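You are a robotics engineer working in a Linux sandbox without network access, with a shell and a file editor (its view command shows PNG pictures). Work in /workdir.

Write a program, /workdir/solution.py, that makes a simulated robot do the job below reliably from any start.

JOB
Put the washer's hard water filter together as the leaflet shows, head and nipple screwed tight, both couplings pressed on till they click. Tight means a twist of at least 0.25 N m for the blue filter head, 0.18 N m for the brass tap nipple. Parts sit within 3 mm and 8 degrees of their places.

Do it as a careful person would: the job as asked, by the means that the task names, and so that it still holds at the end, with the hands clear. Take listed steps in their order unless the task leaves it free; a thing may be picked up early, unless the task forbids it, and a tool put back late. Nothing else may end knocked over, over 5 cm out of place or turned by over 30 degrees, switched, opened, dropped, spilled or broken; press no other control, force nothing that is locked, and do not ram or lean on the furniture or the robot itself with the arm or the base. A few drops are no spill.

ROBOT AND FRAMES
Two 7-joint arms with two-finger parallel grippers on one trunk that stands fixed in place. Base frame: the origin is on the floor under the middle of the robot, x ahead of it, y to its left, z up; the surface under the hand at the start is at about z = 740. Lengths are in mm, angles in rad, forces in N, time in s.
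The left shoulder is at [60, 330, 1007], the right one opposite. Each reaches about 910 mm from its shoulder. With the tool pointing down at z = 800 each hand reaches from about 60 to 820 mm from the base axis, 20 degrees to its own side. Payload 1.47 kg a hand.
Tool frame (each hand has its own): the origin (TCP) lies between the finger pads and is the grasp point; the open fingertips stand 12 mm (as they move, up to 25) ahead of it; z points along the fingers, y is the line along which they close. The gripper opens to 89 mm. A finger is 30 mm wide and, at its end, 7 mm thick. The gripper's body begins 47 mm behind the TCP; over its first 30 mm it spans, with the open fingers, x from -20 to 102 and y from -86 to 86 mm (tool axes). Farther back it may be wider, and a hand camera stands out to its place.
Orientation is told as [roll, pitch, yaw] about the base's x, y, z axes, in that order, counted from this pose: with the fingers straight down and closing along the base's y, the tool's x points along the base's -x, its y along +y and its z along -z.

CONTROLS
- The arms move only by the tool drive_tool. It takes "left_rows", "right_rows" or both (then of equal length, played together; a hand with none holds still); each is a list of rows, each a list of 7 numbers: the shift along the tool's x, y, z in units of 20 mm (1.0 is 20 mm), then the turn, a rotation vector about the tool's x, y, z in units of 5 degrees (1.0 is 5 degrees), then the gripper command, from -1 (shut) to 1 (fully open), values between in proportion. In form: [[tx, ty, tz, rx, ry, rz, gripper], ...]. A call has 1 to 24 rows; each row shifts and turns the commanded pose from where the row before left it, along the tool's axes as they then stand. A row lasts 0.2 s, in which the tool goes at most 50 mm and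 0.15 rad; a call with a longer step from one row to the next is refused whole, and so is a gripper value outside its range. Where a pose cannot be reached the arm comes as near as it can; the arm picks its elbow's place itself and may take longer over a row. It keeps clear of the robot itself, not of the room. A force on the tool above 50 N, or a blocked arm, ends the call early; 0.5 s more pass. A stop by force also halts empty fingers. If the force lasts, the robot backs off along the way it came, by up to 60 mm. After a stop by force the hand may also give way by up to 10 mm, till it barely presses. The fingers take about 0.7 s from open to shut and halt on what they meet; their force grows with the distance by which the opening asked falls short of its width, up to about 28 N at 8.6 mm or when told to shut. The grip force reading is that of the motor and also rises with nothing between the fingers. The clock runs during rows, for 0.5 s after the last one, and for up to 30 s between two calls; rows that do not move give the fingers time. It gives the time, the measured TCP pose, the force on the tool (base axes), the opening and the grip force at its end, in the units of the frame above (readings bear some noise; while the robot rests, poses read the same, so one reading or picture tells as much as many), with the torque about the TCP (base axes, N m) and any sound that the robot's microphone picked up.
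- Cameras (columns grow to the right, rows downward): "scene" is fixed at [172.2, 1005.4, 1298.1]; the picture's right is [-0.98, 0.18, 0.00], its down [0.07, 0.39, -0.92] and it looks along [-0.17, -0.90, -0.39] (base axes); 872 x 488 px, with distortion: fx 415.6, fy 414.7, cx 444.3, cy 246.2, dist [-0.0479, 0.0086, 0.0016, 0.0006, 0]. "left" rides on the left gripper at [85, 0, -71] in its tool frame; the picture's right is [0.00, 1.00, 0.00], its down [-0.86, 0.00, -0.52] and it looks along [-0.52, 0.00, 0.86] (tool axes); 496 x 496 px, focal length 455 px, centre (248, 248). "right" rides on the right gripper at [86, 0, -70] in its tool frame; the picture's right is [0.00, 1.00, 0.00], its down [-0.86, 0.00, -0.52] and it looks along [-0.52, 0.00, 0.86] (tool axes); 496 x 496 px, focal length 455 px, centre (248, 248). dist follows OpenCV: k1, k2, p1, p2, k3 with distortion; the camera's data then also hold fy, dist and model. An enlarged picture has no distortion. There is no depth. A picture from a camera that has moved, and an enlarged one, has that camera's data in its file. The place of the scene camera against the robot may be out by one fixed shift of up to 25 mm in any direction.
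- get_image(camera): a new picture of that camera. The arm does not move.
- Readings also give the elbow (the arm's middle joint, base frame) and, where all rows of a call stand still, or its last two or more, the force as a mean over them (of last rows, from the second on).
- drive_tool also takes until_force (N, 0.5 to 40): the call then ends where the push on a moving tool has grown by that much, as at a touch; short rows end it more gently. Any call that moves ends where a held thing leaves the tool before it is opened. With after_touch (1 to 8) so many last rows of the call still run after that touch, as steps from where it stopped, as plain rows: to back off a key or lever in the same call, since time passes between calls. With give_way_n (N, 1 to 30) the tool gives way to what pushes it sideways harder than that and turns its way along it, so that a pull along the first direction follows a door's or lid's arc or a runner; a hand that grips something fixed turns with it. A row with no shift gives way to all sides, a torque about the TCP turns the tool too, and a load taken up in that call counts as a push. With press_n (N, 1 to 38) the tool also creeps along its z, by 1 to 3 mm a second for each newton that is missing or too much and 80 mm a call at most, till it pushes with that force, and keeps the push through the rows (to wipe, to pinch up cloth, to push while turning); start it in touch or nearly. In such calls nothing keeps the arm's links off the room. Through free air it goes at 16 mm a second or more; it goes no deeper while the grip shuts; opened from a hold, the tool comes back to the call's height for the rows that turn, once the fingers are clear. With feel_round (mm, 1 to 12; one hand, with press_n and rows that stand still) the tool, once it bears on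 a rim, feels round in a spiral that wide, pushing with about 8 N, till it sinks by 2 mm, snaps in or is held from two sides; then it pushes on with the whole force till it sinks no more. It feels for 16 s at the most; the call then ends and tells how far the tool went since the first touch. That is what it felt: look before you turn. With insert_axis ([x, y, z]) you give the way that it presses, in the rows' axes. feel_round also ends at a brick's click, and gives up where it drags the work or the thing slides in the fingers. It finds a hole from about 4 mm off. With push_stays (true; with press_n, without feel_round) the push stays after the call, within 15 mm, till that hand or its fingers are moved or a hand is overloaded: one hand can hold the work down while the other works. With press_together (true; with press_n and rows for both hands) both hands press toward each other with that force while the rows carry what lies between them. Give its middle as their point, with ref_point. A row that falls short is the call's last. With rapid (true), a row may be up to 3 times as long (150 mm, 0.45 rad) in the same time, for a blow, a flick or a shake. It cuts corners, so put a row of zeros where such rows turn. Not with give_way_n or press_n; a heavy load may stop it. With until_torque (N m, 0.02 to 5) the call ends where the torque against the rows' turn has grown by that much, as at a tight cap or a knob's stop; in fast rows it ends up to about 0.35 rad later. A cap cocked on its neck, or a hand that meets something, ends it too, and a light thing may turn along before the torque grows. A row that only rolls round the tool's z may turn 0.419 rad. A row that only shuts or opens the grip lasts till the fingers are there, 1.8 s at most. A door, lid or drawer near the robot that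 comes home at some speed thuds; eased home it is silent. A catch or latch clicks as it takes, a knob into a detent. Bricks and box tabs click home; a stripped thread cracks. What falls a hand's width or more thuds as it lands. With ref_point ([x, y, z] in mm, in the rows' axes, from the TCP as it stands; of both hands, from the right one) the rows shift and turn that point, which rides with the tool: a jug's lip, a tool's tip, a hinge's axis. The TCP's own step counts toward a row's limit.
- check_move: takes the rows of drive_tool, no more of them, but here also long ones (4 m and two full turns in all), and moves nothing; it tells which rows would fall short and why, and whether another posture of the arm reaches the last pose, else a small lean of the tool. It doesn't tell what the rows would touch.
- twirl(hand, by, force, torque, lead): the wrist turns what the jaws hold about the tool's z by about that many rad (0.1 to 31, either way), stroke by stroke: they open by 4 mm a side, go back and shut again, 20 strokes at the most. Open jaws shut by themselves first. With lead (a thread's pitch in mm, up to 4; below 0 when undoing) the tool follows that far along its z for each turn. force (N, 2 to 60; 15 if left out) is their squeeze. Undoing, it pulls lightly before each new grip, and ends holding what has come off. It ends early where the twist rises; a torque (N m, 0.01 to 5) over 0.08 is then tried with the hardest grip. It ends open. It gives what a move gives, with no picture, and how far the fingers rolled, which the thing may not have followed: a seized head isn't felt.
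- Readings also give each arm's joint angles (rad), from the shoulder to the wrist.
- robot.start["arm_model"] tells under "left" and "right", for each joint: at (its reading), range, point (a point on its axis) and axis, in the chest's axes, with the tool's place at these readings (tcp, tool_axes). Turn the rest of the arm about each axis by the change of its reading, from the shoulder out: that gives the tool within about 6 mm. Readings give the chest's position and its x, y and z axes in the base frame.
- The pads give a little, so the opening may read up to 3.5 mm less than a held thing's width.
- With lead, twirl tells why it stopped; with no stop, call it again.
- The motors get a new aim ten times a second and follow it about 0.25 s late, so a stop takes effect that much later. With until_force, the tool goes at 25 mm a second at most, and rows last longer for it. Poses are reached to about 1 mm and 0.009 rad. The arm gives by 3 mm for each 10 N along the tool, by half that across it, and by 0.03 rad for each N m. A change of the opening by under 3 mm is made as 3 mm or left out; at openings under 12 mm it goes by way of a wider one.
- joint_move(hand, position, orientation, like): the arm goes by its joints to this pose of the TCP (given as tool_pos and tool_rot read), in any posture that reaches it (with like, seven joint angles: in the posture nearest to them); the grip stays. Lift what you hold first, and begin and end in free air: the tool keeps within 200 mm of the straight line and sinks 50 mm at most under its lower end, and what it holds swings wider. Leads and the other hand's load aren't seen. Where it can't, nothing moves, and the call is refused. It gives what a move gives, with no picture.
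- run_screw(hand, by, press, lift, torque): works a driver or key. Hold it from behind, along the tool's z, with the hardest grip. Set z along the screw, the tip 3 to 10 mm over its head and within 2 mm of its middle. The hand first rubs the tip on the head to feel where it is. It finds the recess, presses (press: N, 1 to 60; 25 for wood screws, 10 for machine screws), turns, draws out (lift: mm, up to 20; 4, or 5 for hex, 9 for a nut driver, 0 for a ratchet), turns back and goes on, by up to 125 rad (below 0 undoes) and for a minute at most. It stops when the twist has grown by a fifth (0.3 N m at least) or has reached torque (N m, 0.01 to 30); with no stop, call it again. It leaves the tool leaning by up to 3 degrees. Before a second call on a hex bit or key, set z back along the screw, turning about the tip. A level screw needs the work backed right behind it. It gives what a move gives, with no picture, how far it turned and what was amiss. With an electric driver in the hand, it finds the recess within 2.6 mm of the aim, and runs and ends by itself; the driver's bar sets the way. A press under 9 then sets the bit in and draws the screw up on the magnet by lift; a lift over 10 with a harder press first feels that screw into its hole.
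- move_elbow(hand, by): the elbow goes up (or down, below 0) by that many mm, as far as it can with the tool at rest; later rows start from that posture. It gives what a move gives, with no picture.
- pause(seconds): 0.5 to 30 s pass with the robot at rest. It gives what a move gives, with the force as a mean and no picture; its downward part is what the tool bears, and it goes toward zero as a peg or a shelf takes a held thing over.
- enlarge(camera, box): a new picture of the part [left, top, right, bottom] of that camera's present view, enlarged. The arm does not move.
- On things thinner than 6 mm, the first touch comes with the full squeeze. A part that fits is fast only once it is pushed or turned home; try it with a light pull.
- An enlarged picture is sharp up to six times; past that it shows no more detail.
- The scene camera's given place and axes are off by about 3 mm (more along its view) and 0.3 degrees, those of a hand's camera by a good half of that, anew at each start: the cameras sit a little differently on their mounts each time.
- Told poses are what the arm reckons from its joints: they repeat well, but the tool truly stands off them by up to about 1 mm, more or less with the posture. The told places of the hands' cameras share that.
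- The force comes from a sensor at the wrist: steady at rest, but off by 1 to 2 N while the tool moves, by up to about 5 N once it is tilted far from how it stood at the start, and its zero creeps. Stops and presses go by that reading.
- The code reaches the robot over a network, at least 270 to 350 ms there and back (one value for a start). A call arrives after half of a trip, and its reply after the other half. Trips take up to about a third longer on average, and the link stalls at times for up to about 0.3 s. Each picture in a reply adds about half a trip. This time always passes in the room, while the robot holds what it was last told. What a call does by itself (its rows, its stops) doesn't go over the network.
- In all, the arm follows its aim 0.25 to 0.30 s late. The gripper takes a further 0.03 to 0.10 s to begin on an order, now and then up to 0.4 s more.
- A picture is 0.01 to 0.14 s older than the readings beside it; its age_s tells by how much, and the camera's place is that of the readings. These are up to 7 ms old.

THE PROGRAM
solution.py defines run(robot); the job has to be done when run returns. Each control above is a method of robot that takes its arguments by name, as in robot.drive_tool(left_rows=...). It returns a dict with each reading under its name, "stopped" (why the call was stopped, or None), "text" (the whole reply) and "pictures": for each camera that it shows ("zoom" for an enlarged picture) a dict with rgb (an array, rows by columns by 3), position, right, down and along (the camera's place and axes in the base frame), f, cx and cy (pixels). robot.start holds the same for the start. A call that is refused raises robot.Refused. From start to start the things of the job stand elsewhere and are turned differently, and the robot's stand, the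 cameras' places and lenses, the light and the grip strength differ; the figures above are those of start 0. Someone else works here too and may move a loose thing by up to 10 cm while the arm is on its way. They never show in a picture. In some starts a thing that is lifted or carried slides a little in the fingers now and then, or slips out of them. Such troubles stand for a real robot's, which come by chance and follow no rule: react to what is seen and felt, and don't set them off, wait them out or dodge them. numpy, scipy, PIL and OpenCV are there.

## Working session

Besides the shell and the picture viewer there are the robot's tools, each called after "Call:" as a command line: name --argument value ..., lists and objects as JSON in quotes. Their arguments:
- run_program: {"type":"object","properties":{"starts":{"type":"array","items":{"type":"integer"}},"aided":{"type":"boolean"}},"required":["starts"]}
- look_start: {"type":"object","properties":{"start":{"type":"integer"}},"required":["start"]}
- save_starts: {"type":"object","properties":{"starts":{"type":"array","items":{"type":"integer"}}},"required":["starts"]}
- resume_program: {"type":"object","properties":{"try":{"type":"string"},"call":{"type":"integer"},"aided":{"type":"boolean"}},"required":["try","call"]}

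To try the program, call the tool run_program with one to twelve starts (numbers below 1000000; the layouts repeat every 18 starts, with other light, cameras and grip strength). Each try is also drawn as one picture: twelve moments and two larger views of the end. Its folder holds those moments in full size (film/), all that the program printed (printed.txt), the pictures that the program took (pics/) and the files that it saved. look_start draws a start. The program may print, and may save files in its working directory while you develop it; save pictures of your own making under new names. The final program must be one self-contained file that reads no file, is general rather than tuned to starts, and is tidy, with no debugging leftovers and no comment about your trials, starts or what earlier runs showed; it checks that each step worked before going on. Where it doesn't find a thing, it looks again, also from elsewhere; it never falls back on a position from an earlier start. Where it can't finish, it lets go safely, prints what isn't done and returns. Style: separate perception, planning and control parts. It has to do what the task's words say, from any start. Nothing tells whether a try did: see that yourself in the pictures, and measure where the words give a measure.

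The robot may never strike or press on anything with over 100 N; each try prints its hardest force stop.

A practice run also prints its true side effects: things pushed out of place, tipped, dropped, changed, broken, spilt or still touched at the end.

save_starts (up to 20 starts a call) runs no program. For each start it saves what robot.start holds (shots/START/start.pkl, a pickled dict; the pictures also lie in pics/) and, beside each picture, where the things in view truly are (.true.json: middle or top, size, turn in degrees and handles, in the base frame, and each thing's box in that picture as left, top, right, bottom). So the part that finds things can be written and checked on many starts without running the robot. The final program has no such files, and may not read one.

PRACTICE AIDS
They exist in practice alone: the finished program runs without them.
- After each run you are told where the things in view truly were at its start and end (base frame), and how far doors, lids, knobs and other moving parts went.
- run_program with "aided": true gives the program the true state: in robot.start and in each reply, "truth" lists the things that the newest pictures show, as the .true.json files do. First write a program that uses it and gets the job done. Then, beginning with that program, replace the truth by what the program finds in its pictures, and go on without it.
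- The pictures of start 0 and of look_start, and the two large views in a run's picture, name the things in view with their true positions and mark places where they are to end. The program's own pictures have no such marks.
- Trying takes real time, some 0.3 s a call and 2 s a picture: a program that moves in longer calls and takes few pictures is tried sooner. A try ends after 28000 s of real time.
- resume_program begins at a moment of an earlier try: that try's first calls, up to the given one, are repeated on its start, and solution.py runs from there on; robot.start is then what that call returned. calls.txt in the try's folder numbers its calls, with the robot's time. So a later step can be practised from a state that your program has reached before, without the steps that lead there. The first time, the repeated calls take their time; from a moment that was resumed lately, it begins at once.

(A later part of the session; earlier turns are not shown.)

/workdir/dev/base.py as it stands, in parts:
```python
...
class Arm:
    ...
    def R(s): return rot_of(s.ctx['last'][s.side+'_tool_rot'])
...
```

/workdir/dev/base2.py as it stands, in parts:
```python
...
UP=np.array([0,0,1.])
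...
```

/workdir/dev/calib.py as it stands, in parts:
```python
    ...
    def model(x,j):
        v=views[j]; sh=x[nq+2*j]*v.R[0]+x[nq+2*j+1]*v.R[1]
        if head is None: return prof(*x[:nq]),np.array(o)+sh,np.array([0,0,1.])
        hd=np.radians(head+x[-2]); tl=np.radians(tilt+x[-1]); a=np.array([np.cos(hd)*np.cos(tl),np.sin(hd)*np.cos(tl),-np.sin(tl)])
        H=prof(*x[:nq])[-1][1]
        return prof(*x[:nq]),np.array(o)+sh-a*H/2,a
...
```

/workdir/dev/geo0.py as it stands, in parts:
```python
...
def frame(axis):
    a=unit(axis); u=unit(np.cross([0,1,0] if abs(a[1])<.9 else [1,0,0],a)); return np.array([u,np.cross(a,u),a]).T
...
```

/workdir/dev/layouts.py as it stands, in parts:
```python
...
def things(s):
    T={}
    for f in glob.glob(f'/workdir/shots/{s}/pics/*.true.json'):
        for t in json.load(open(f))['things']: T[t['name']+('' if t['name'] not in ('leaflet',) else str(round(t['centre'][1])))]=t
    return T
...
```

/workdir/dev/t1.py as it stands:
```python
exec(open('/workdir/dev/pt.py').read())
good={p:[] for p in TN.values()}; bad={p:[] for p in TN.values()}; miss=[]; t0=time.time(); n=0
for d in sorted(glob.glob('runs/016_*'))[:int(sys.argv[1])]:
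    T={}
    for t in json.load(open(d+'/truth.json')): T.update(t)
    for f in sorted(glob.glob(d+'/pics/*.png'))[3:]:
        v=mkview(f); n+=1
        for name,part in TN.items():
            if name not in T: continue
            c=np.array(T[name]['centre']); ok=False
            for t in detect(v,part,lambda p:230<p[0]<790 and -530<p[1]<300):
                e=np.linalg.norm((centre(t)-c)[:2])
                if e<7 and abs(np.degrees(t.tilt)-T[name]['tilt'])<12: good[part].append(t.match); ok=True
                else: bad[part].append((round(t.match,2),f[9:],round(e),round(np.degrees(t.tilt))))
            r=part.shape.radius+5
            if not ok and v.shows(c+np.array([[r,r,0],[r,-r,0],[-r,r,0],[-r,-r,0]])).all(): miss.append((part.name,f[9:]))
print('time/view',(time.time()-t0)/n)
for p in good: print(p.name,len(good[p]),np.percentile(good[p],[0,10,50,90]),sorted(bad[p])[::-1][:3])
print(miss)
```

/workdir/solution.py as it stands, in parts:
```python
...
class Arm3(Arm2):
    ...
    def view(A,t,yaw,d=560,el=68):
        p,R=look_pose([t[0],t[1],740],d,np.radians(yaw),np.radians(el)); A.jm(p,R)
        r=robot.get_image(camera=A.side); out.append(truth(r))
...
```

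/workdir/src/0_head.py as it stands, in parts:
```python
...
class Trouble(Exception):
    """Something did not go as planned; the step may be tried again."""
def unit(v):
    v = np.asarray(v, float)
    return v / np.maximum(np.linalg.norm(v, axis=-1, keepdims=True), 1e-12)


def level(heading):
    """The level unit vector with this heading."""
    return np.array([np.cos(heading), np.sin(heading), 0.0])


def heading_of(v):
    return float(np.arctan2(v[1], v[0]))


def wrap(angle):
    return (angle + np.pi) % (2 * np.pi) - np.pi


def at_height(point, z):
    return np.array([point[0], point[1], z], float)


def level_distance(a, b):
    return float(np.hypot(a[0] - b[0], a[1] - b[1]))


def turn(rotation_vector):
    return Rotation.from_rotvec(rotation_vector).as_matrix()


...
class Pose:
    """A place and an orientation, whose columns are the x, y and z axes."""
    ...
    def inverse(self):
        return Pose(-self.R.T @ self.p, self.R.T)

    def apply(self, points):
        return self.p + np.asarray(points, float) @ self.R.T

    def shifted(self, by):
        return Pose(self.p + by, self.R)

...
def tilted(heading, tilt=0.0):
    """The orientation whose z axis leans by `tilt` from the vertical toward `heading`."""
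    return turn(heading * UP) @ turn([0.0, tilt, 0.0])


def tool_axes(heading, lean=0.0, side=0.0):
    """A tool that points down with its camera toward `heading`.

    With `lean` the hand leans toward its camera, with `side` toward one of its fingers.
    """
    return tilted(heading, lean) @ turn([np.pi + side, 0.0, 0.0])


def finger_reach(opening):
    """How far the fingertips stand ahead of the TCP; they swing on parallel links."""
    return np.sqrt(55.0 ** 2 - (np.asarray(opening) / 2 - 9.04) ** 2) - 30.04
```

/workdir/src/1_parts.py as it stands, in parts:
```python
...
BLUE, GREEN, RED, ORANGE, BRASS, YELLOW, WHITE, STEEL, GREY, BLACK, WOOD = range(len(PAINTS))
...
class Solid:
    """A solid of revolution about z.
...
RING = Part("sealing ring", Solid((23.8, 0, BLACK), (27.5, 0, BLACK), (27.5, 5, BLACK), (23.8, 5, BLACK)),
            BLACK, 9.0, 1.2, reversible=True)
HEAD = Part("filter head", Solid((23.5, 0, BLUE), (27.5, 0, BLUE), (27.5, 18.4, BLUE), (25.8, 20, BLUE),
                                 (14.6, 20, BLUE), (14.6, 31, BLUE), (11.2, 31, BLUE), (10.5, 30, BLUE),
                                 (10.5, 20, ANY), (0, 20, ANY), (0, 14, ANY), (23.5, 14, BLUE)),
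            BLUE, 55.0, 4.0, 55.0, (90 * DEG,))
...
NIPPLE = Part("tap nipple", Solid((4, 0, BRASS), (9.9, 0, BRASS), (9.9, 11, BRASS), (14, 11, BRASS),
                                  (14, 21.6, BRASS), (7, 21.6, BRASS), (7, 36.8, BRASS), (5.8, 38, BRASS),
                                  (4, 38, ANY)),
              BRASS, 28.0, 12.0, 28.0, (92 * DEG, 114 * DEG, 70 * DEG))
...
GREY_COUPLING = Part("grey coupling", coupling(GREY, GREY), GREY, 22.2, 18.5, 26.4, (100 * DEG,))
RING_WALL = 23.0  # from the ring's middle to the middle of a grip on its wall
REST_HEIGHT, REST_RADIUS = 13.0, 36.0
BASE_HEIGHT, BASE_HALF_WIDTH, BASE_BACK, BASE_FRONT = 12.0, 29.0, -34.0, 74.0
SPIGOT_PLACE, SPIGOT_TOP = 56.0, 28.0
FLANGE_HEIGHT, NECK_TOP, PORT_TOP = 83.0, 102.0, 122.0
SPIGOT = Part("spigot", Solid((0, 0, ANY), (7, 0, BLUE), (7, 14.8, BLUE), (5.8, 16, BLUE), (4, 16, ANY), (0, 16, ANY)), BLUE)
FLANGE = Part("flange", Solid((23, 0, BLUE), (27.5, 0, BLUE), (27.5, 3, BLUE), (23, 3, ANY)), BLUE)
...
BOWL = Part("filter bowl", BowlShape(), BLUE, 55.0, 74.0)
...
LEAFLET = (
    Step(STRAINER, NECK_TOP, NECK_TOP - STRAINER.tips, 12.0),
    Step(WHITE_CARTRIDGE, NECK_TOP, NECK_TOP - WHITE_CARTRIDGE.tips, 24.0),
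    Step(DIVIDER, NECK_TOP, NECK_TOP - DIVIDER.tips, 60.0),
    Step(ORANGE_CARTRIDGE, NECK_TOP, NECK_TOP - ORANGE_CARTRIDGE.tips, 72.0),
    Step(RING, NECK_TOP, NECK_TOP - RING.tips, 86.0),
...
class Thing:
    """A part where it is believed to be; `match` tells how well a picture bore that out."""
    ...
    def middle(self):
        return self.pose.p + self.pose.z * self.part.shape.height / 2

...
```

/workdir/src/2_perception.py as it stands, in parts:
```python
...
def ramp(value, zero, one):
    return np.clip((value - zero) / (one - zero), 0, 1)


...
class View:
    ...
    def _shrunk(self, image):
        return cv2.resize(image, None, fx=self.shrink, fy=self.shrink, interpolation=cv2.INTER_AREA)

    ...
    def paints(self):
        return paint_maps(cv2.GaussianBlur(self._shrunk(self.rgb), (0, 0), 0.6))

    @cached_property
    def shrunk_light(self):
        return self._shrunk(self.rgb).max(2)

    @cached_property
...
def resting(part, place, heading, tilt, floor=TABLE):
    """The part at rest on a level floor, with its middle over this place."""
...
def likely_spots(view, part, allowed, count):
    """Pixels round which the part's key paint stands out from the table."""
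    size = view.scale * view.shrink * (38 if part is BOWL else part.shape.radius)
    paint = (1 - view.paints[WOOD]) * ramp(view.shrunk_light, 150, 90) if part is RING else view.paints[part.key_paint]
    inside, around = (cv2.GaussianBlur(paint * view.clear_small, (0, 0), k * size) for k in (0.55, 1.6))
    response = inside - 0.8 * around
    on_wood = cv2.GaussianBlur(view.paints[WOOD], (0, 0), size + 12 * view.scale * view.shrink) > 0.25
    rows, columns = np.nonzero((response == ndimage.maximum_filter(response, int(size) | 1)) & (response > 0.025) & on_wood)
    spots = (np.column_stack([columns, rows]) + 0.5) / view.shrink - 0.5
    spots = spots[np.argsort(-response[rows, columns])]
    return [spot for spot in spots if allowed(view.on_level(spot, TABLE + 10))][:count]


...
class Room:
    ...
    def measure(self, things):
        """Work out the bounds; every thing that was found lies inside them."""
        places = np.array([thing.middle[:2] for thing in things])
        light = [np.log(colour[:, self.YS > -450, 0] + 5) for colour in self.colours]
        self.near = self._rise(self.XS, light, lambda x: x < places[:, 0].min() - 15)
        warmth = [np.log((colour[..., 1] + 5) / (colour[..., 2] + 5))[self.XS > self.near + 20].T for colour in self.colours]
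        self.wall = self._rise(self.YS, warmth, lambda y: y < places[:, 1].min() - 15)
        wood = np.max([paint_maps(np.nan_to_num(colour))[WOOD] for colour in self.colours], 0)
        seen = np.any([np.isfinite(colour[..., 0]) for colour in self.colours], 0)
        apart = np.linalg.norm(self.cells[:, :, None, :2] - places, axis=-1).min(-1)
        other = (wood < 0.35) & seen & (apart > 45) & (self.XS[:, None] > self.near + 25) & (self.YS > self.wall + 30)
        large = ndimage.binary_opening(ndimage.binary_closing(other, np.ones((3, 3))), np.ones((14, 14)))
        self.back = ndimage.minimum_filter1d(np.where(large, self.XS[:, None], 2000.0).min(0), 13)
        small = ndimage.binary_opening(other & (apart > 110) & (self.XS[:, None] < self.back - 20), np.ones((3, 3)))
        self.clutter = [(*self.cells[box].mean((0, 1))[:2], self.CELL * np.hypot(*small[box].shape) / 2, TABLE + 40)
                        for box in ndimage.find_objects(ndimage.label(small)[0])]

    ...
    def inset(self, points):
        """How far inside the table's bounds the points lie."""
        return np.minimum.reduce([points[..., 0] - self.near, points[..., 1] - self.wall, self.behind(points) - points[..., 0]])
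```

View /tmp/a.png

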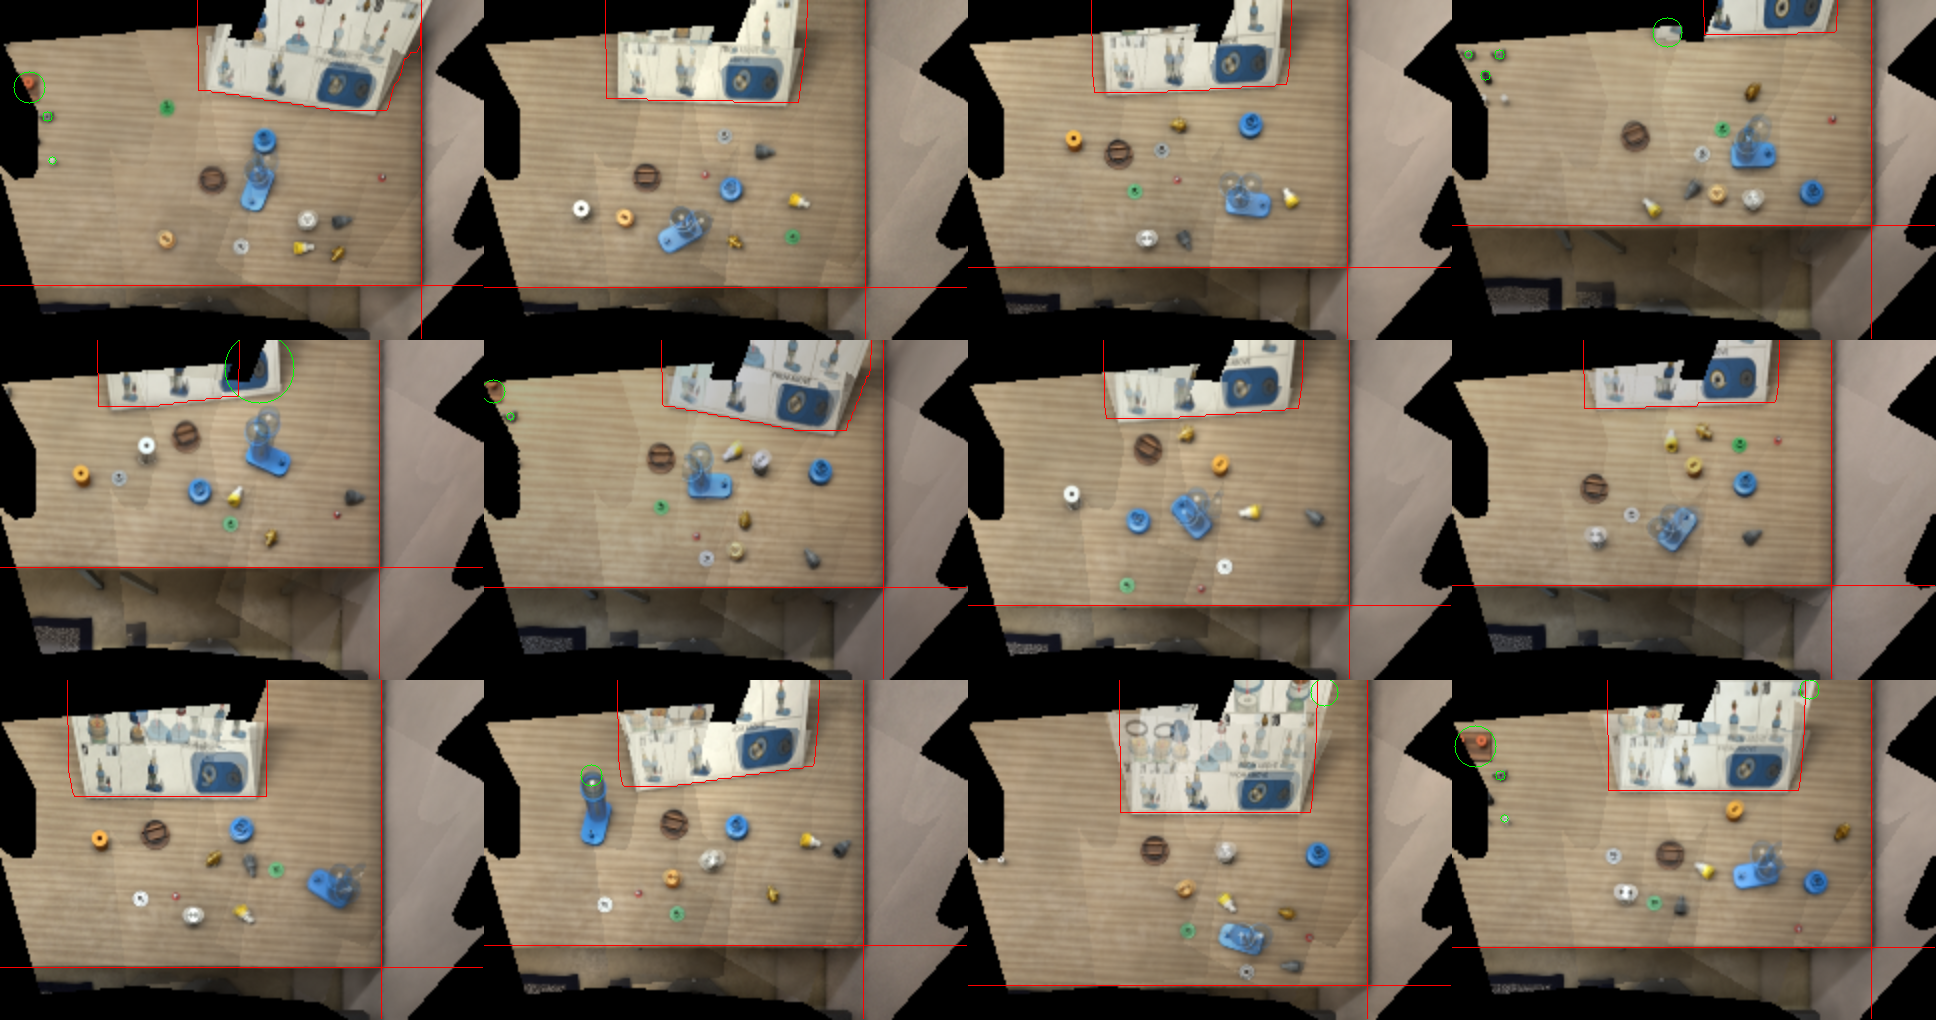

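```bash
cd /workdir && python3 - <<'EOF'
s=open('src/2_perception.py').read()
s=s.replace("paint = (1 - view.paints[WOOD]) * ramp(view.shrunk_light, 150, 90) if part is RING else view.paints[part.key_paint]","paint = view.darkness if part is RING else view.paints[part.key_paint]")
s=s.replace('''    def shrunk_light(self):
        return self._shrunk(self.rgb).max(2)
''','''    def darkness(self):
        return ramp(self._shrunk(self.rgb)[..., 1], 150, 60)
''')
s=s.replace("large = ndimage.binary_opening(ndimage.binary_closing(other, np.ones((3, 3))), np.ones((14, 14)))","large = other & ndimage.binary_opening(ndimage.binary_closing(other, np.ones((3, 3))) | ~seen, np.ones((14, 14)))\n        large = ndimage.binary_opening(large, np.ones((3, 14)))")
open('src/2_perception.py','w').write(s)
EOF
cat > src/3_planning.py <<'EOF'
# =====================================================================================
# Planning
# =====================================================================================

HEADINGS = np.arange(0, 360, 15) * DEG
FINGER_HALF_WIDTH = 15.0
STANDOFF = 75.0  # how far back along its fingers a hand waits before it closes in
HOVER = 62.0  # how far over its seat a held part waits
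HOLD_OPENING = 78.0
STROKE = 125 * DEG


class Arm:
    """The kinematics of one arm, for many poses at once, with its elbow up."""

    WRIST_REACH = 641.0
    FREE = [0, 1, 3, 4, 5]

    def __init__(self, model, chest):
        self.at, self.limits = np.array(model["at"]), np.array(model["range"])
        self.points, self.axes = chest.apply(model["point"]), unit(model["axis"]) @ chest.R.T
        self.tool = chest @ Pose(np.array(model["tcp"]), Rotation.from_matrix(np.transpose(model["tool_axes"])).as_matrix())
        self.shoulder = self.points[0]

    def forward(self, angles):
        """The tool's places and axes, and a point on each joint's axis with that axis."""
        count = len(angles)
        turns = turn((self.axes * (angles - self.at)[..., None]).reshape(-1, 3)).reshape(count, 7, 3, 3)
        rotation, shift = np.tile(np.eye(3), (count, 1, 1)), np.zeros((count, 3))
        points, axes = np.empty((count, 7, 3)), np.empty((count, 7, 3))
        for i in range(7):
            points[:, i], axes[:, i] = rotation @ self.points[i] + shift, rotation @ self.axes[i]
            rotation = rotation @ turns[:, i]
            shift = points[:, i] - rotation @ self.points[i]
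        return shift + rotation @ self.tool.p, rotation @ self.tool.R, points, axes

    def solve(self, poses):
        """Joint angles for the poses, and how awkward each posture is (inf where there is none)."""
        places, goals = np.array([pose.p for pose in poses]), np.array([pose.R for pose in poses])
        outward = places - 247 * goals[..., 2] - self.shoulder
        angles = np.tile([0.0, 0.2, 0.0, 1.7, 0.0, 1.2, 0.0], (len(poses), 1))
        angles[:, 0] = self.axes[0, 2] * np.arctan2(outward[:, 1], outward[:, 0])
        for _ in range(18):
            tips, frames, points, axes = self.forward(angles)
            error = np.hstack([(places - tips) / 300, goals[..., 2] - frames[..., 2]])
            slopes = np.concatenate([np.cross(axes, tips[:, None] - points) / 300,
                                     np.cross(axes, frames[:, None, :, 2])], 2)[:, self.FREE]
            step = np.linalg.solve(slopes @ slopes.transpose(0, 2, 1) + 1e-3 * np.eye(5), slopes @ error[..., None])[..., 0]
            angles[:, self.FREE] += step * 0.5 / np.maximum(np.abs(step).max(1, keepdims=True), 0.5)
        tips, frames, points, _ = self.forward(angles)
        across = np.einsum("nij,ni->nj", frames, goals[..., 0])
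        angles[:, 6] = wrap(np.sign(self.axes[6] @ self.tool.z) * np.arctan2(across[:, 1], across[:, 0]))
        spare = np.minimum(angles - self.limits[:, 0], self.limits[:, 1] - angles).min(1)
        stretch = np.linalg.norm(points[:, 5] - self.shoulder, axis=1)
        cost = (2 * ramp(spare, 0.5, 0.1) + 3 * ramp(stretch, 590, self.WRIST_REACH) + 3 * ramp(stretch, 280, 180)
                + 5 * ramp(angles[:, 5], 0.7, 0.3) + ramp(np.abs(angles[:, 4]), 0.8, 1.8))
        possible = ((np.linalg.norm(places - tips, axis=1) < 2) & (np.linalg.norm(error, axis=1) < 0.02) & (spare > 0.12)
                    & (stretch < self.WRIST_REACH) & (angles[:, 5] > 0.3))
        return angles, np.where(possible, cost, np.inf)


def spread_over(*spans, spacing=17.0):
    """Points on the faces of a box."""
    grids = [np.linspace(low, high, max(2, int(abs(high - low) / spacing) + 2)) for low, high in spans]
    return [point for point in product(*grids) if any(v in span for v, span in zip(point, spans))]


@lru_cache(maxsize=100)
def hand_points(opening):
    """Points on the fingers, and on the rest of the hand with its camera, in the tool frame."""
    tip, inner = finger_reach(opening), opening / 2
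    finger = (spread_over((-15, 15), (inner, inner + 7), (tip, tip - 11))
              + spread_over((-15, 15), (inner + 13, inner + 14), (tip - 11, tip - 37)))
    link = [point for x in (-12, 12) for point in np.linspace((x, inner + 22, tip - 34), (x, 53 + 0.4 * opening, -35 - 0.35 * opening), 4)]
    camera = [(x, y, z) for x, z in ((74, -79), (99, -64), (111, -84), (86, -98), (92, -81), (62, -106), (45, -117))
              for y in (-14, 0, 14)]
    body = (spread_over((-22, 28), (-53, 53), (-45, -100)) + spread_over((-38, 38), (-50, 50), (-110, -180), spacing=25.0)
            + spread_over((-57, -40), (-25, 25), (-80, -118), spacing=25.0))
    mirror = np.array([1, -1, 1])
    return np.vstack([finger, finger * mirror]), np.vstack([link, link * mirror, camera, body])


def outline_points(part):
    """Points on a part's outside, in its own frame."""
    if part is BOWL:
        return np.vstack([part.shape.rim[::8], outline_points(FLANGE) + UP * (NECK_TOP - 3)])
    return np.concatenate([Solid.around(radius, height, HEADINGS[::2]) for radius, height in part.shape.corners])


@dataclass
class World:
    """What is believed: the room, the loose things and what has been fitted so far."""

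    room: Room = field(default_factory=Room)
    things: dict = field(default_factory=dict)
    fitted: dict = field(default_factory=dict)  # the height of each fitted part's origin
    rest: np.ndarray = None  # where the ring's wooden rest stands

    def seat(self, part, height):
        """The part upright at this height over its place in the filter."""
        bowl = self.things[BOWL].pose
        aside = SPIGOT_PLACE if part in (GREY_COUPLING, SPIGOT) else 0.0
        return Thing(part, bowl @ Pose(np.array([aside, 0.0, height]), np.eye(3)))

    def landmark(self, part=None):
        """What shows best where this part's seat is."""
        if part is GREY_COUPLING:
            return self.seat(SPIGOT, BASE_HEIGHT)
        top = next((p for p in (NIPPLE, HEAD, RING) if p in self.fitted and p is not part), None)
        return self.seat(top, self.fitted[top]) if top else self.seat(FLANGE, FLANGE_HEIGHT)

    def posts_of(self, thing):
        """Upright cylinders (x, y, radius, top) that contain the thing."""
        shape = thing.part.shape
        if thing.part is not BOWL:
            ends = [thing.pose.p + thing.pose.z * shape.height * k for k in (0.25, 0.75)]
            lying = np.hypot(*thing.pose.z[:2])
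            top = thing.middle[2] + shape.height / 2 * abs(thing.pose.z[2]) + shape.radius * lying
            return [(*end[:2], shape.radius + 3 * lying, top) for end in ends]
        spans = [(x, 31.0, BASE_HEIGHT) for x in (-5.0, 20.0, 45.0)] + [(0.0, 28.0, NECK_TOP), (SPIGOT_PLACE, 7.0, SPIGOT_TOP)]
        for part, height in self.fitted.items():
            spans.append((SPIGOT_PLACE * (part is GREY_COUPLING), part.shape.radius, height + part.shape.height))
        return [(*thing.pose.apply([x, 0, 0])[:2], radius, TABLE + top) for x, radius, top in spans]

    def posts(self, ignore=()):
        posts = [post for part, thing in self.things.items() if part not in ignore for post in self.posts_of(thing)]
        if self.rest is not None and RING not in ignore:
            posts.append((*self.rest[:2], REST_RADIUS, TABLE + REST_HEIGHT))
        return np.array(posts + self.room.clutter).reshape(-1, 4)

    def room_at(self, places, ignore=()):
        """How much bare table there is round each place."""
        posts = self.posts(ignore)
        gaps = np.linalg.norm(places[:, None, :2] - posts[:, :2], axis=2) - posts[:, 2]
        return np.minimum(gaps.min(1, initial=np.inf), self.room.inset(places) - 15)


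@dataclass(frozen=True)
class Grasp:
    """Where a hand takes a thing, and how the thing then sits in its tool frame."""

    hand: object
    pose: Pose
    load: Thing
    width: float
    cost: float

    @property
    def opening(self):
        return self.width + {RING: 10.0, BOWL: 24.0}.get(self.load.part, 18.0)


def fingers_at(tips, axes, width):
    """The tool pose that puts the middle of the fingertips here."""
    return Pose(tips - finger_reach(width) * axes[:, 2], axes)


def backed_off(pose, distance=STANDOFF):
    return pose.shifted(-distance * pose.z)


def top_grasps(hand, thing, lean):
    """Grasps of an upright thing from above, with the hand leaning so far toward its camera."""
    part = thing.part
    upright = thing.pose if part is BOWL else Pose(thing.pose.p, np.eye(3))
    walls = product((RING_WALL, -RING_WALL), (0, 5 * DEG, 10 * DEG)) if part is RING else [(0.0, 0.0)]
    for (aside, side), heading in product(walls, HEADINGS):
        axes = tool_axes(heading, lean)
        tips = upright.p + UP * (part.tips + 9 * abs(np.sin(lean))) + aside * axes[:, 1]
        load = Thing(part, fingers_at(tips, axes, part.width).inverse() @ upright)
        pose = fingers_at(tips, tool_axes(heading, lean, side * np.sign(aside)), part.width)
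        swing = abs(load.pose.R[0, 0]) if part is BOWL else 0.0
        yield Grasp(hand, pose, load, part.width, (0.2 * abs(lean) + 0.5 * side) / DEG + swing)


def side_grasps(hand, thing, leans):
    """Grasps across a lying thing, with the hand leaning toward the thing's top."""
    part, heading = thing.part, heading_of(thing.pose.z)
    lying = Pose(thing.pose.p, tilted(heading, thing.tilt))
    for lean, camera_low in product(leans, (True, False)):
        axes = tool_axes(heading, lean) if camera_low else tool_axes(heading + np.pi, -lean)
        half_edge = FINGER_HALF_WIDTH * (level(heading) * np.cos(lean) - UP * np.sin(lean))
        rise = TABLE + 2.0 - 2 * half_edge[2] - lying.p[2]
        corner = lying.p + UP * rise + level(heading) * (1.5 - rise * lying.z[2]) / np.sin(thing.tilt)
        pose = fingers_at(corner + half_edge, axes, part.girth)
        yield Grasp(hand, pose, Thing(part, pose.inverse() @ lying), part.girth, 0.0)


def cheapest(options, costs, what):
    if not len(options) or not np.isfinite(np.min(costs)):
        raise Trouble(f"no way to {what}")
    return options[int(np.argmin(costs))]


class Planner:
    """Chooses poses and routes that the arms reach and that keep clear of everything."""

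    def __init__(self, world, hands):
        self.world, self.hands = world, hands

    @staticmethod
    def _arm_balls(places, frames, joints):
        chain = [joints[:, 0], joints[:, 3], joints[:, 5], places - 247 * frames[..., 2], places - 170 * frames[..., 2]]
        centres = [start + k * (end - start) for start, end, count in zip(chain, chain[1:], (4, 6, 2, 2))
                   for k in np.arange(1, count + 1) / count]
        return np.stack(centres, 1), np.repeat([65.0, 62.0, 52.0, 42.0], (4, 6, 2, 2))

    def _other_arm(self, hand):
        other = next(h for h in self.hands if h is not hand)
        places, frames, joints, _ = other.arm.forward(other.joints[None])
        centres, radii = self._arm_balls(places, frames, joints)
        points = other.pose.apply(np.vstack(hand_points(round(other.opening)))[::7])
        return np.vstack([centres[0], points]), np.concatenate([radii, np.full(len(points), 10.0)])

    def clearance(self, hand, angles, opening, poses=None, load=None, ignore=(), landing=False, alone=False):
        """The least gap round hand, load and arm in each posture.

        In a `landing` the fingers and the load may come to the table; `alone` leaves the other arm out.
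        """
        places, frames, joints, _ = hand.arm.forward(angles)
        if poses is not None:
            places, frames = np.array([pose.p for pose in poses]), np.array([pose.R for pose in poses])
        fingers, body = hand_points(round(opening))
        carried = load.pose.apply(outline_points(load.part)) if load else np.zeros((0, 3))
        points = places[:, None] + np.vstack([body, fingers, carried]) @ frames.transpose(0, 2, 1)
        centres, radii = self._arm_balls(places, frames, joints)
        gaps = [points[:, :len(body) if landing else None, 2] - TABLE, self.world.room.clearance(points),
                centres[..., 2] - TABLE - radii, self.world.room.clearance(centres) - radii]
        lowest = points[..., 2].min(0)
        for x, y, radius, top in self.world.posts(ignore):
            low = points[:, lowest < top + 40]
            beside, above = np.hypot(low[..., 0] - x, low[..., 1] - y) - radius, low[..., 2] - top
            gaps.append(np.where((beside > 0) & (above > 0), np.hypot(beside, above), np.maximum(beside, above)))
            gaps.append(np.hypot(np.hypot(centres[..., 0] - x, centres[..., 1] - y), np.maximum(centres[..., 2] - top, 0)) - radii - radius)
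        if not alone:
            own, own_radii = np.hstack([centres, points[:, ::7]]), np.concatenate([radii, np.full(len(points[0, ::7]), 10.0)])
            for centre, radius in zip(*self._other_arm(hand)):
                gaps.append(np.linalg.norm(own - centre, axis=2) - own_radii - radius)
        return np.min([gap.min(1, initial=np.inf) for gap in gaps], 0)

    def rate(self, hand, poses, opening, least=3.0, **surroundings):
        """How awkward each pose is for the hand: inf where it is out of reach or has too little room."""
        angles, costs = hand.arm.solve(poses)
        some = np.flatnonzero(np.isfinite(costs))
        if len(some):
            gaps = self.clearance(hand, angles[some], opening, [poses[i] for i in some], **surroundings)
            costs[some] += np.where(gaps < least, np.inf, 12 * np.exp(-np.maximum(gaps, 0) / 11))
        return costs

    def rate_landings(self, hand, poses, opening, ignore=(), load=None):
        """As `rate`, for poses to which the hand comes along its fingers."""
        costs = self.rate(hand, poses, opening, ignore=ignore, load=load, landing=True, alone=True)
        for distance, least in ((STANDOFF / 2, 3.0), (STANDOFF, 8.0)):
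            some = np.flatnonzero(np.isfinite(costs))
            if len(some):
                costs[some] += 0.3 * self.rate(hand, [backed_off(poses[i], distance) for i in some], opening, least,
                                               ignore=ignore, alone=True)
        return costs

    def ranked(self, grasps):
        """Those of the grasps that can be made, the easiest first."""
        rated = []
        for hand in self.hands:
            own = [grasp for grasp in grasps if grasp.hand is hand]
            if own:
                costs = self.rate_landings(hand, [grasp.pose for grasp in own], own[0].opening, [own[0].load.part])
                rated += [replace(g, cost=g.cost + c) for g, c in zip(own, costs) if np.isfinite(g.cost + c)]
        return sorted(rated, key=lambda grasp: grasp.cost)

    # Fitting parts

    def seatings(self, hand, step, load, width):
        """Tool poses that hold the load on the rim of its seat, and how awkward each is."""
        mouth, depth = self.world.seat(step.part, step.mouth).pose, step.mouth - (step.home if step.clicks else step.lodged)
        poses = [mouth.rolled(heading) @ load.pose.inverse() for heading in HEADINGS]
        ignore = [step.part] if step.part is GREY_COUPLING else [step.part, BOWL]
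        costs = self.rate(hand, [pose.shifted(-depth * UP) for pose in poses], width + 12, ignore=ignore, landing=True, alone=True)
        return poses, costs + 0.3 * self.rate(hand, [pose.shifted(HOVER * UP) for pose in poses], width + 12, ignore=ignore, alone=True)

    def grasp_to_fit(self, thing, step):
        """The best grasp of an upright part with which it can also be fitted, or None."""
        grasps = []
        for hand, lean in product(self.hands, (0,) if thing.part is RING else (0, -6, 6, -12, 12, -18)):
            own = list(top_grasps(hand, thing, lean * DEG))
            onward = self.seatings(hand, step, own[0].load, thing.part.width)[1].min()
            grasps += [replace(grasp, cost=grasp.cost + onward) for grasp in own if np.isfinite(onward)]
        return next(iter(self.ranked(grasps)), None)

    # Moving things about on the table

    def _places(self, spacing):
        places = np.array(list(product(np.arange(300, 680, spacing), np.arange(-420, 200, spacing), [TABLE])))
        return places[self.world.room.inset(places) > 55]

    def free_spots(self, hand, part, near, count):
        """Roomy places on the table that the hand reaches with ease, not too far from here."""
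        places = self._places(20.0)
        room = self.world.room_at(places, [part])
        reach = np.linalg.norm((places - hand.arm.shoulder)[:, :2], axis=1)
        costs = (0.06 * np.linalg.norm(places - near, axis=1) + 0.2 * np.maximum(np.abs(reach - 470) - 60, 0)
                 - np.minimum(room, 90) + 0.4 * np.maximum(170 - self.world.room.inset(places), 0))
        if BOWL in self.world.things:
            costs += 0.5 * np.maximum(190 - np.linalg.norm(places - self.world.things[BOWL].pose.p, axis=1), 0)
        spots = []
        for i in np.argsort(costs):
            if room[i] > part.shape.radius + 20 and len(spots) < count and all(level_distance(places[i], s) > 70 for s in spots):
                spots.append(places[i])
        return spots

    def _best_move(self, grasps, goals_for, what):
        """A grasp and a goal to set the thing down at; `goals_for` gives goals with their own costs."""
        options, costs = [], []
        for grasp in grasps:
            goals, extra = goals_for(grasp)
            if goals:
                poses = [goal.pose @ grasp.load.pose.inverse() for goal in goals]
                own = self.rate_landings(grasp.hand, poses, grasp.opening, [grasp.load.part], grasp.load)
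                options += [(grasp, goal) for goal in goals]
                costs += list(own + extra + grasp.cost)
        return cheapest(options, costs, what)

    def stand_up(self, thing):
        """How to take a lying thing and set it on its foot; let go a little aslant, it rights itself."""
        def goals_for(grasp):
            spots = self.free_spots(grasp.hand, thing.part, thing.middle, 5)
            ways = list(product(enumerate(spots), HEADINGS[::2], (6 * DEG, 14 * DEG)))
            return ([resting(thing.part, spot, heading, tilt) for (_, spot), heading, tilt in ways],
                    np.array([0.5 * rank + 8 * tilt for (rank, _), _, tilt in ways]))

        leans = np.arange(25, 61, 5) * DEG
        grasps = self.ranked([grasp for hand in self.hands for grasp in side_grasps(hand, thing, leans)])
        return self._best_move(grasps[:8], goals_for, f"stand the {thing.part.name} up")

    def shift(self, thing):
        """How to bring a thing, as it rests, to where there is more room to handle it."""
        lying = thing.tilt > 30 * DEG

        def goals_for(grasp):
            spots = self.free_spots(grasp.hand, thing.part, np.array([470.0, -100.0, TABLE]), 4)
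            goals = [resting(thing.part, spot, heading, thing.tilt * lying) for spot in spots for heading in HEADINGS[::2]]
            if not lying or not goals:
                return goals, np.arange(len(goals)) * 0.05
            onward = [list(side_grasps(grasp.hand, goal, [50 * DEG]))[1] for goal in goals]
            return goals, self.rate_landings(grasp.hand, [g.pose for g in onward], grasp.opening, [thing.part])

        if lying:
            grasps = [g for hand in self.hands for g in side_grasps(hand, thing, np.arange(-30, 31, 10) * DEG)]
        else:
            grasps = [g for hand in self.hands for lean in (0, -10, 10, -20) for g in top_grasps(hand, thing, lean * DEG)]
        return self._best_move(self.ranked(grasps)[:3], goals_for, f"shift the {thing.part.name}")

    def put_aside(self, hand):
        """Where to set down what the hand holds, in the attitude in which it is held."""
        held = Thing(hand.load.part, hand.pose @ hand.load.pose)
        tilt = held.tilt if held.tilt > 30 * DEG else 0.0
        goals = [resting(held.part, spot, heading, tilt)
                 for spot in self.free_spots(hand, held.part, at_height(held.middle, TABLE), 5) for heading in HEADINGS[::2]]
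        grasp = Grasp(hand, hand.pose, hand.load, hand.opening, 0.0)
        return self._best_move([grasp], lambda _: (goals, np.arange(len(goals)) * 0.03), f"put the {held.part.name} down")[1]

    # The bowl's station

    @staticmethod
    def hold_pose(bowl):
        """Where the left hand pinches the base, leaning in over the spigot."""
        axes = tool_axes(heading_of(bowl.R[:, 0]), 30 * DEG)
        return fingers_at(bowl.apply([54.0, 0.0, 2.0]) - FINGER_HALF_WIDTH * axes[:, 0], axes, 2 * BASE_HALF_WIDTH)

    def rate_stations(self, bowls):
        """How awkward the job would be with the bowl at each of these poses."""
        left = self.hands[0]
        gone = [BOWL] + [step.part for step in LEAFLET[:4]] + [HEAD]
        costs = self.rate_landings(left, [self.hold_pose(bowl) for bowl in bowls], HOLD_OPENING, gone)
        costs += np.array([4 * abs(wrap(heading_of(bowl.R[:, 0]) - 95 * DEG)) ** 2 for bowl in bowls])
        for hand, height in zip(self.hands, (220.0, 290.0)):
            away = [heading_of(bowl.p - hand.arm.shoulder) for bowl in bowls]
            costs += hand.arm.solve([Pose(bowl.p + height * UP, tool_axes(h)) for bowl, h in zip(bowls, away)])[1]
        axis, toe = (self.world.room_at(np.array([bowl.apply([x, 0, 0]) for bowl in bowls]), [BOWL]) for x in (0, 45))
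        return np.where(np.minimum(axis, toe) < 42, np.inf, costs + 8 * ramp(axis, 105, 45) ** 2 + 2 * ramp(toe, 70, 40))

    def move_to_station(self):
        """How to bring the bowl to where both hands can work on it; None if it is well placed."""
        bowl = self.world.things[BOWL]
        places = self._places(20.0)
        places = places[(self.world.room_at(places, [BOWL]) > 42) & (places[:, 1] > -220)]
        stations = [Pose(place, tilted(heading * DEG)) for place in places for heading in (65, 95, 125)]
        costs = self.rate_stations([bowl.pose] + stations)
        if costs[0] < costs.min() + 3:
            return None
        costs = costs[1:] + 0.004 * np.array([level_distance(station.p, bowl.pose.p) for station in stations])
        best = np.argsort(costs)[:25]
        grasps = self.ranked([g for hand in self.hands for lean in (0, -8, 8) for g in top_grasps(hand, bowl, lean * DEG)])
        return self._best_move(grasps[:14], lambda _: ([Thing(BOWL, stations[i]) for i in best], costs[best]), "move the bowl")

    def stroke_start(self, hand, grip):
        """The roll of this grip on the tower from which a whole stroke of screwing is free."""
        starts = [Pose(grip, tool_axes(heading)) for heading in HEADINGS]
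        stages = [[start.rolled(k * STROKE) for start in starts] for k in np.linspace(0, 1.1, 6)]
        costs = np.mean([self.rate(hand, poses, 66, ignore=[BOWL]) for poses in stages], 0)
        rolled = hand.arm.solve(stages[-1])[0][:, 6] - hand.arm.solve(starts)[0][:, 6]
        return cheapest(starts, np.where(np.abs(rolled) < np.pi, costs, np.inf), "turn the part")

    # Looking and travelling

    def viewpoint(self, hands, target, distance, slope, heading):
        """A hand and its pose to see the target from this far, as nearly as may be from this side."""
        options, costs = [], []
        for hand in hands:
            mount = hand.lens.mount
            frames = [tool_axes(heading + offset, np.arccos(-mount.z[0]) - slope) for offset in HEADINGS]
            poses = [Pose(target - axes @ (mount.p + distance * mount.z), axes) for axes in frames]
            options += [(hand, pose) for pose in poses]
            costs += list(self.rate(hand, poses, hand.opening, 20.0, alone=True) + 6 * np.abs(wrap(HEADINGS)))
        return cheapest(options, costs, "get a view")

    def _leg_is_clear(self, hand, start, end):
        angles = np.linspace(start, end, 8 + int(12 * np.abs(end - start).max()))
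        gaps = self.clearance(hand, angles, hand.opening, load=hand.load, ignore=[hand.load.part] if hand.load else ())
        places = hand.arm.forward(angles)[0]
        gone = np.concatenate([[0], np.cumsum(np.linalg.norm(np.diff(places, axis=0), axis=1) + 60 * np.abs(np.diff(angles, axis=0)).max(1))])
        needed = np.minimum(np.minimum(gaps[0] + 0.08 * gone, gaps[-1] + 0.08 * (gone[-1] - gone)) - 2, 22)
        astray = np.linalg.norm(np.cross(places - places[0], unit(places[-1] - places[0])), axis=1)
        return (gaps >= needed).all() and astray.max() < 180 and places[:, 2].min() > min(places[[0, -1], 2]) - 40

    def routes(self, hand, goal):
        """Clear routes to the goal, the lowest first, as lists of (pose, joint angles)."""
        def raised(pose, height):
            outward = at_height(pose.p - hand.arm.shoulder, 0.0)
            rise = max(height - pose.p[2], 0.0)
            return pose.shifted(rise * (UP - 0.45 * unit(outward) * (np.linalg.norm(outward) > 590)))

        side = np.sign(hand.arm.shoulder[1])
        hub = Pose(np.array([430.0, 200.0 * side, 1060.0]), tool_axes(-0.3 * side))
        for through, height in product(([], [hub]), (0, 835, 875, 925, 985, 1050, 1120)):
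            ways = [[], [raised(hand.pose, height)], [raised(goal, height)], [raised(hand.pose, height), *through, raised(goal, height)]]
            for way in ways[3:] if through else ways[1:] if height else ways[:1]:
                stops = [pose for pose in way if min(np.linalg.norm(pose.p - end.p) for end in (hand.pose, goal)) > 10] + [goal]
                angles, costs = hand.arm.solve(stops)
                if np.isfinite(costs).all() and all(self._leg_is_clear(hand, start, end)
                                                    for start, end in zip([hand.joints, *angles], angles)):
                    yield list(zip(stops, angles))


EOF
sed -i 's/\b_around\b/around/g' src/1_parts.py
python3 -W ignore dev/t2.py >/dev/null; python3 dev/t1.py 6 | grep -i 'ring'
```

```text
sealing ring 10 [0.58 0.59 0.64 0.68] [(0.68, 'start18/pics/006_right.png', 10, 0), (0.57, 'start24/pics/006_right.png', 10, 0), (0.34, 'start23/pics/006_right.png', 502, 0)]
[('sealing ring', 'start18/pics/006_right.png'), ('steel strainer', 'start20/pics/006_right.png'), ('steel strainer', 'start22/pics/006_right.png'), ('sealing ring', 'start23/pics/006_right.png'), ('sealing ring', 'start24/pics/006_right.png'), ('orange cartridge', 'start24/pics/011_right.png')]
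```

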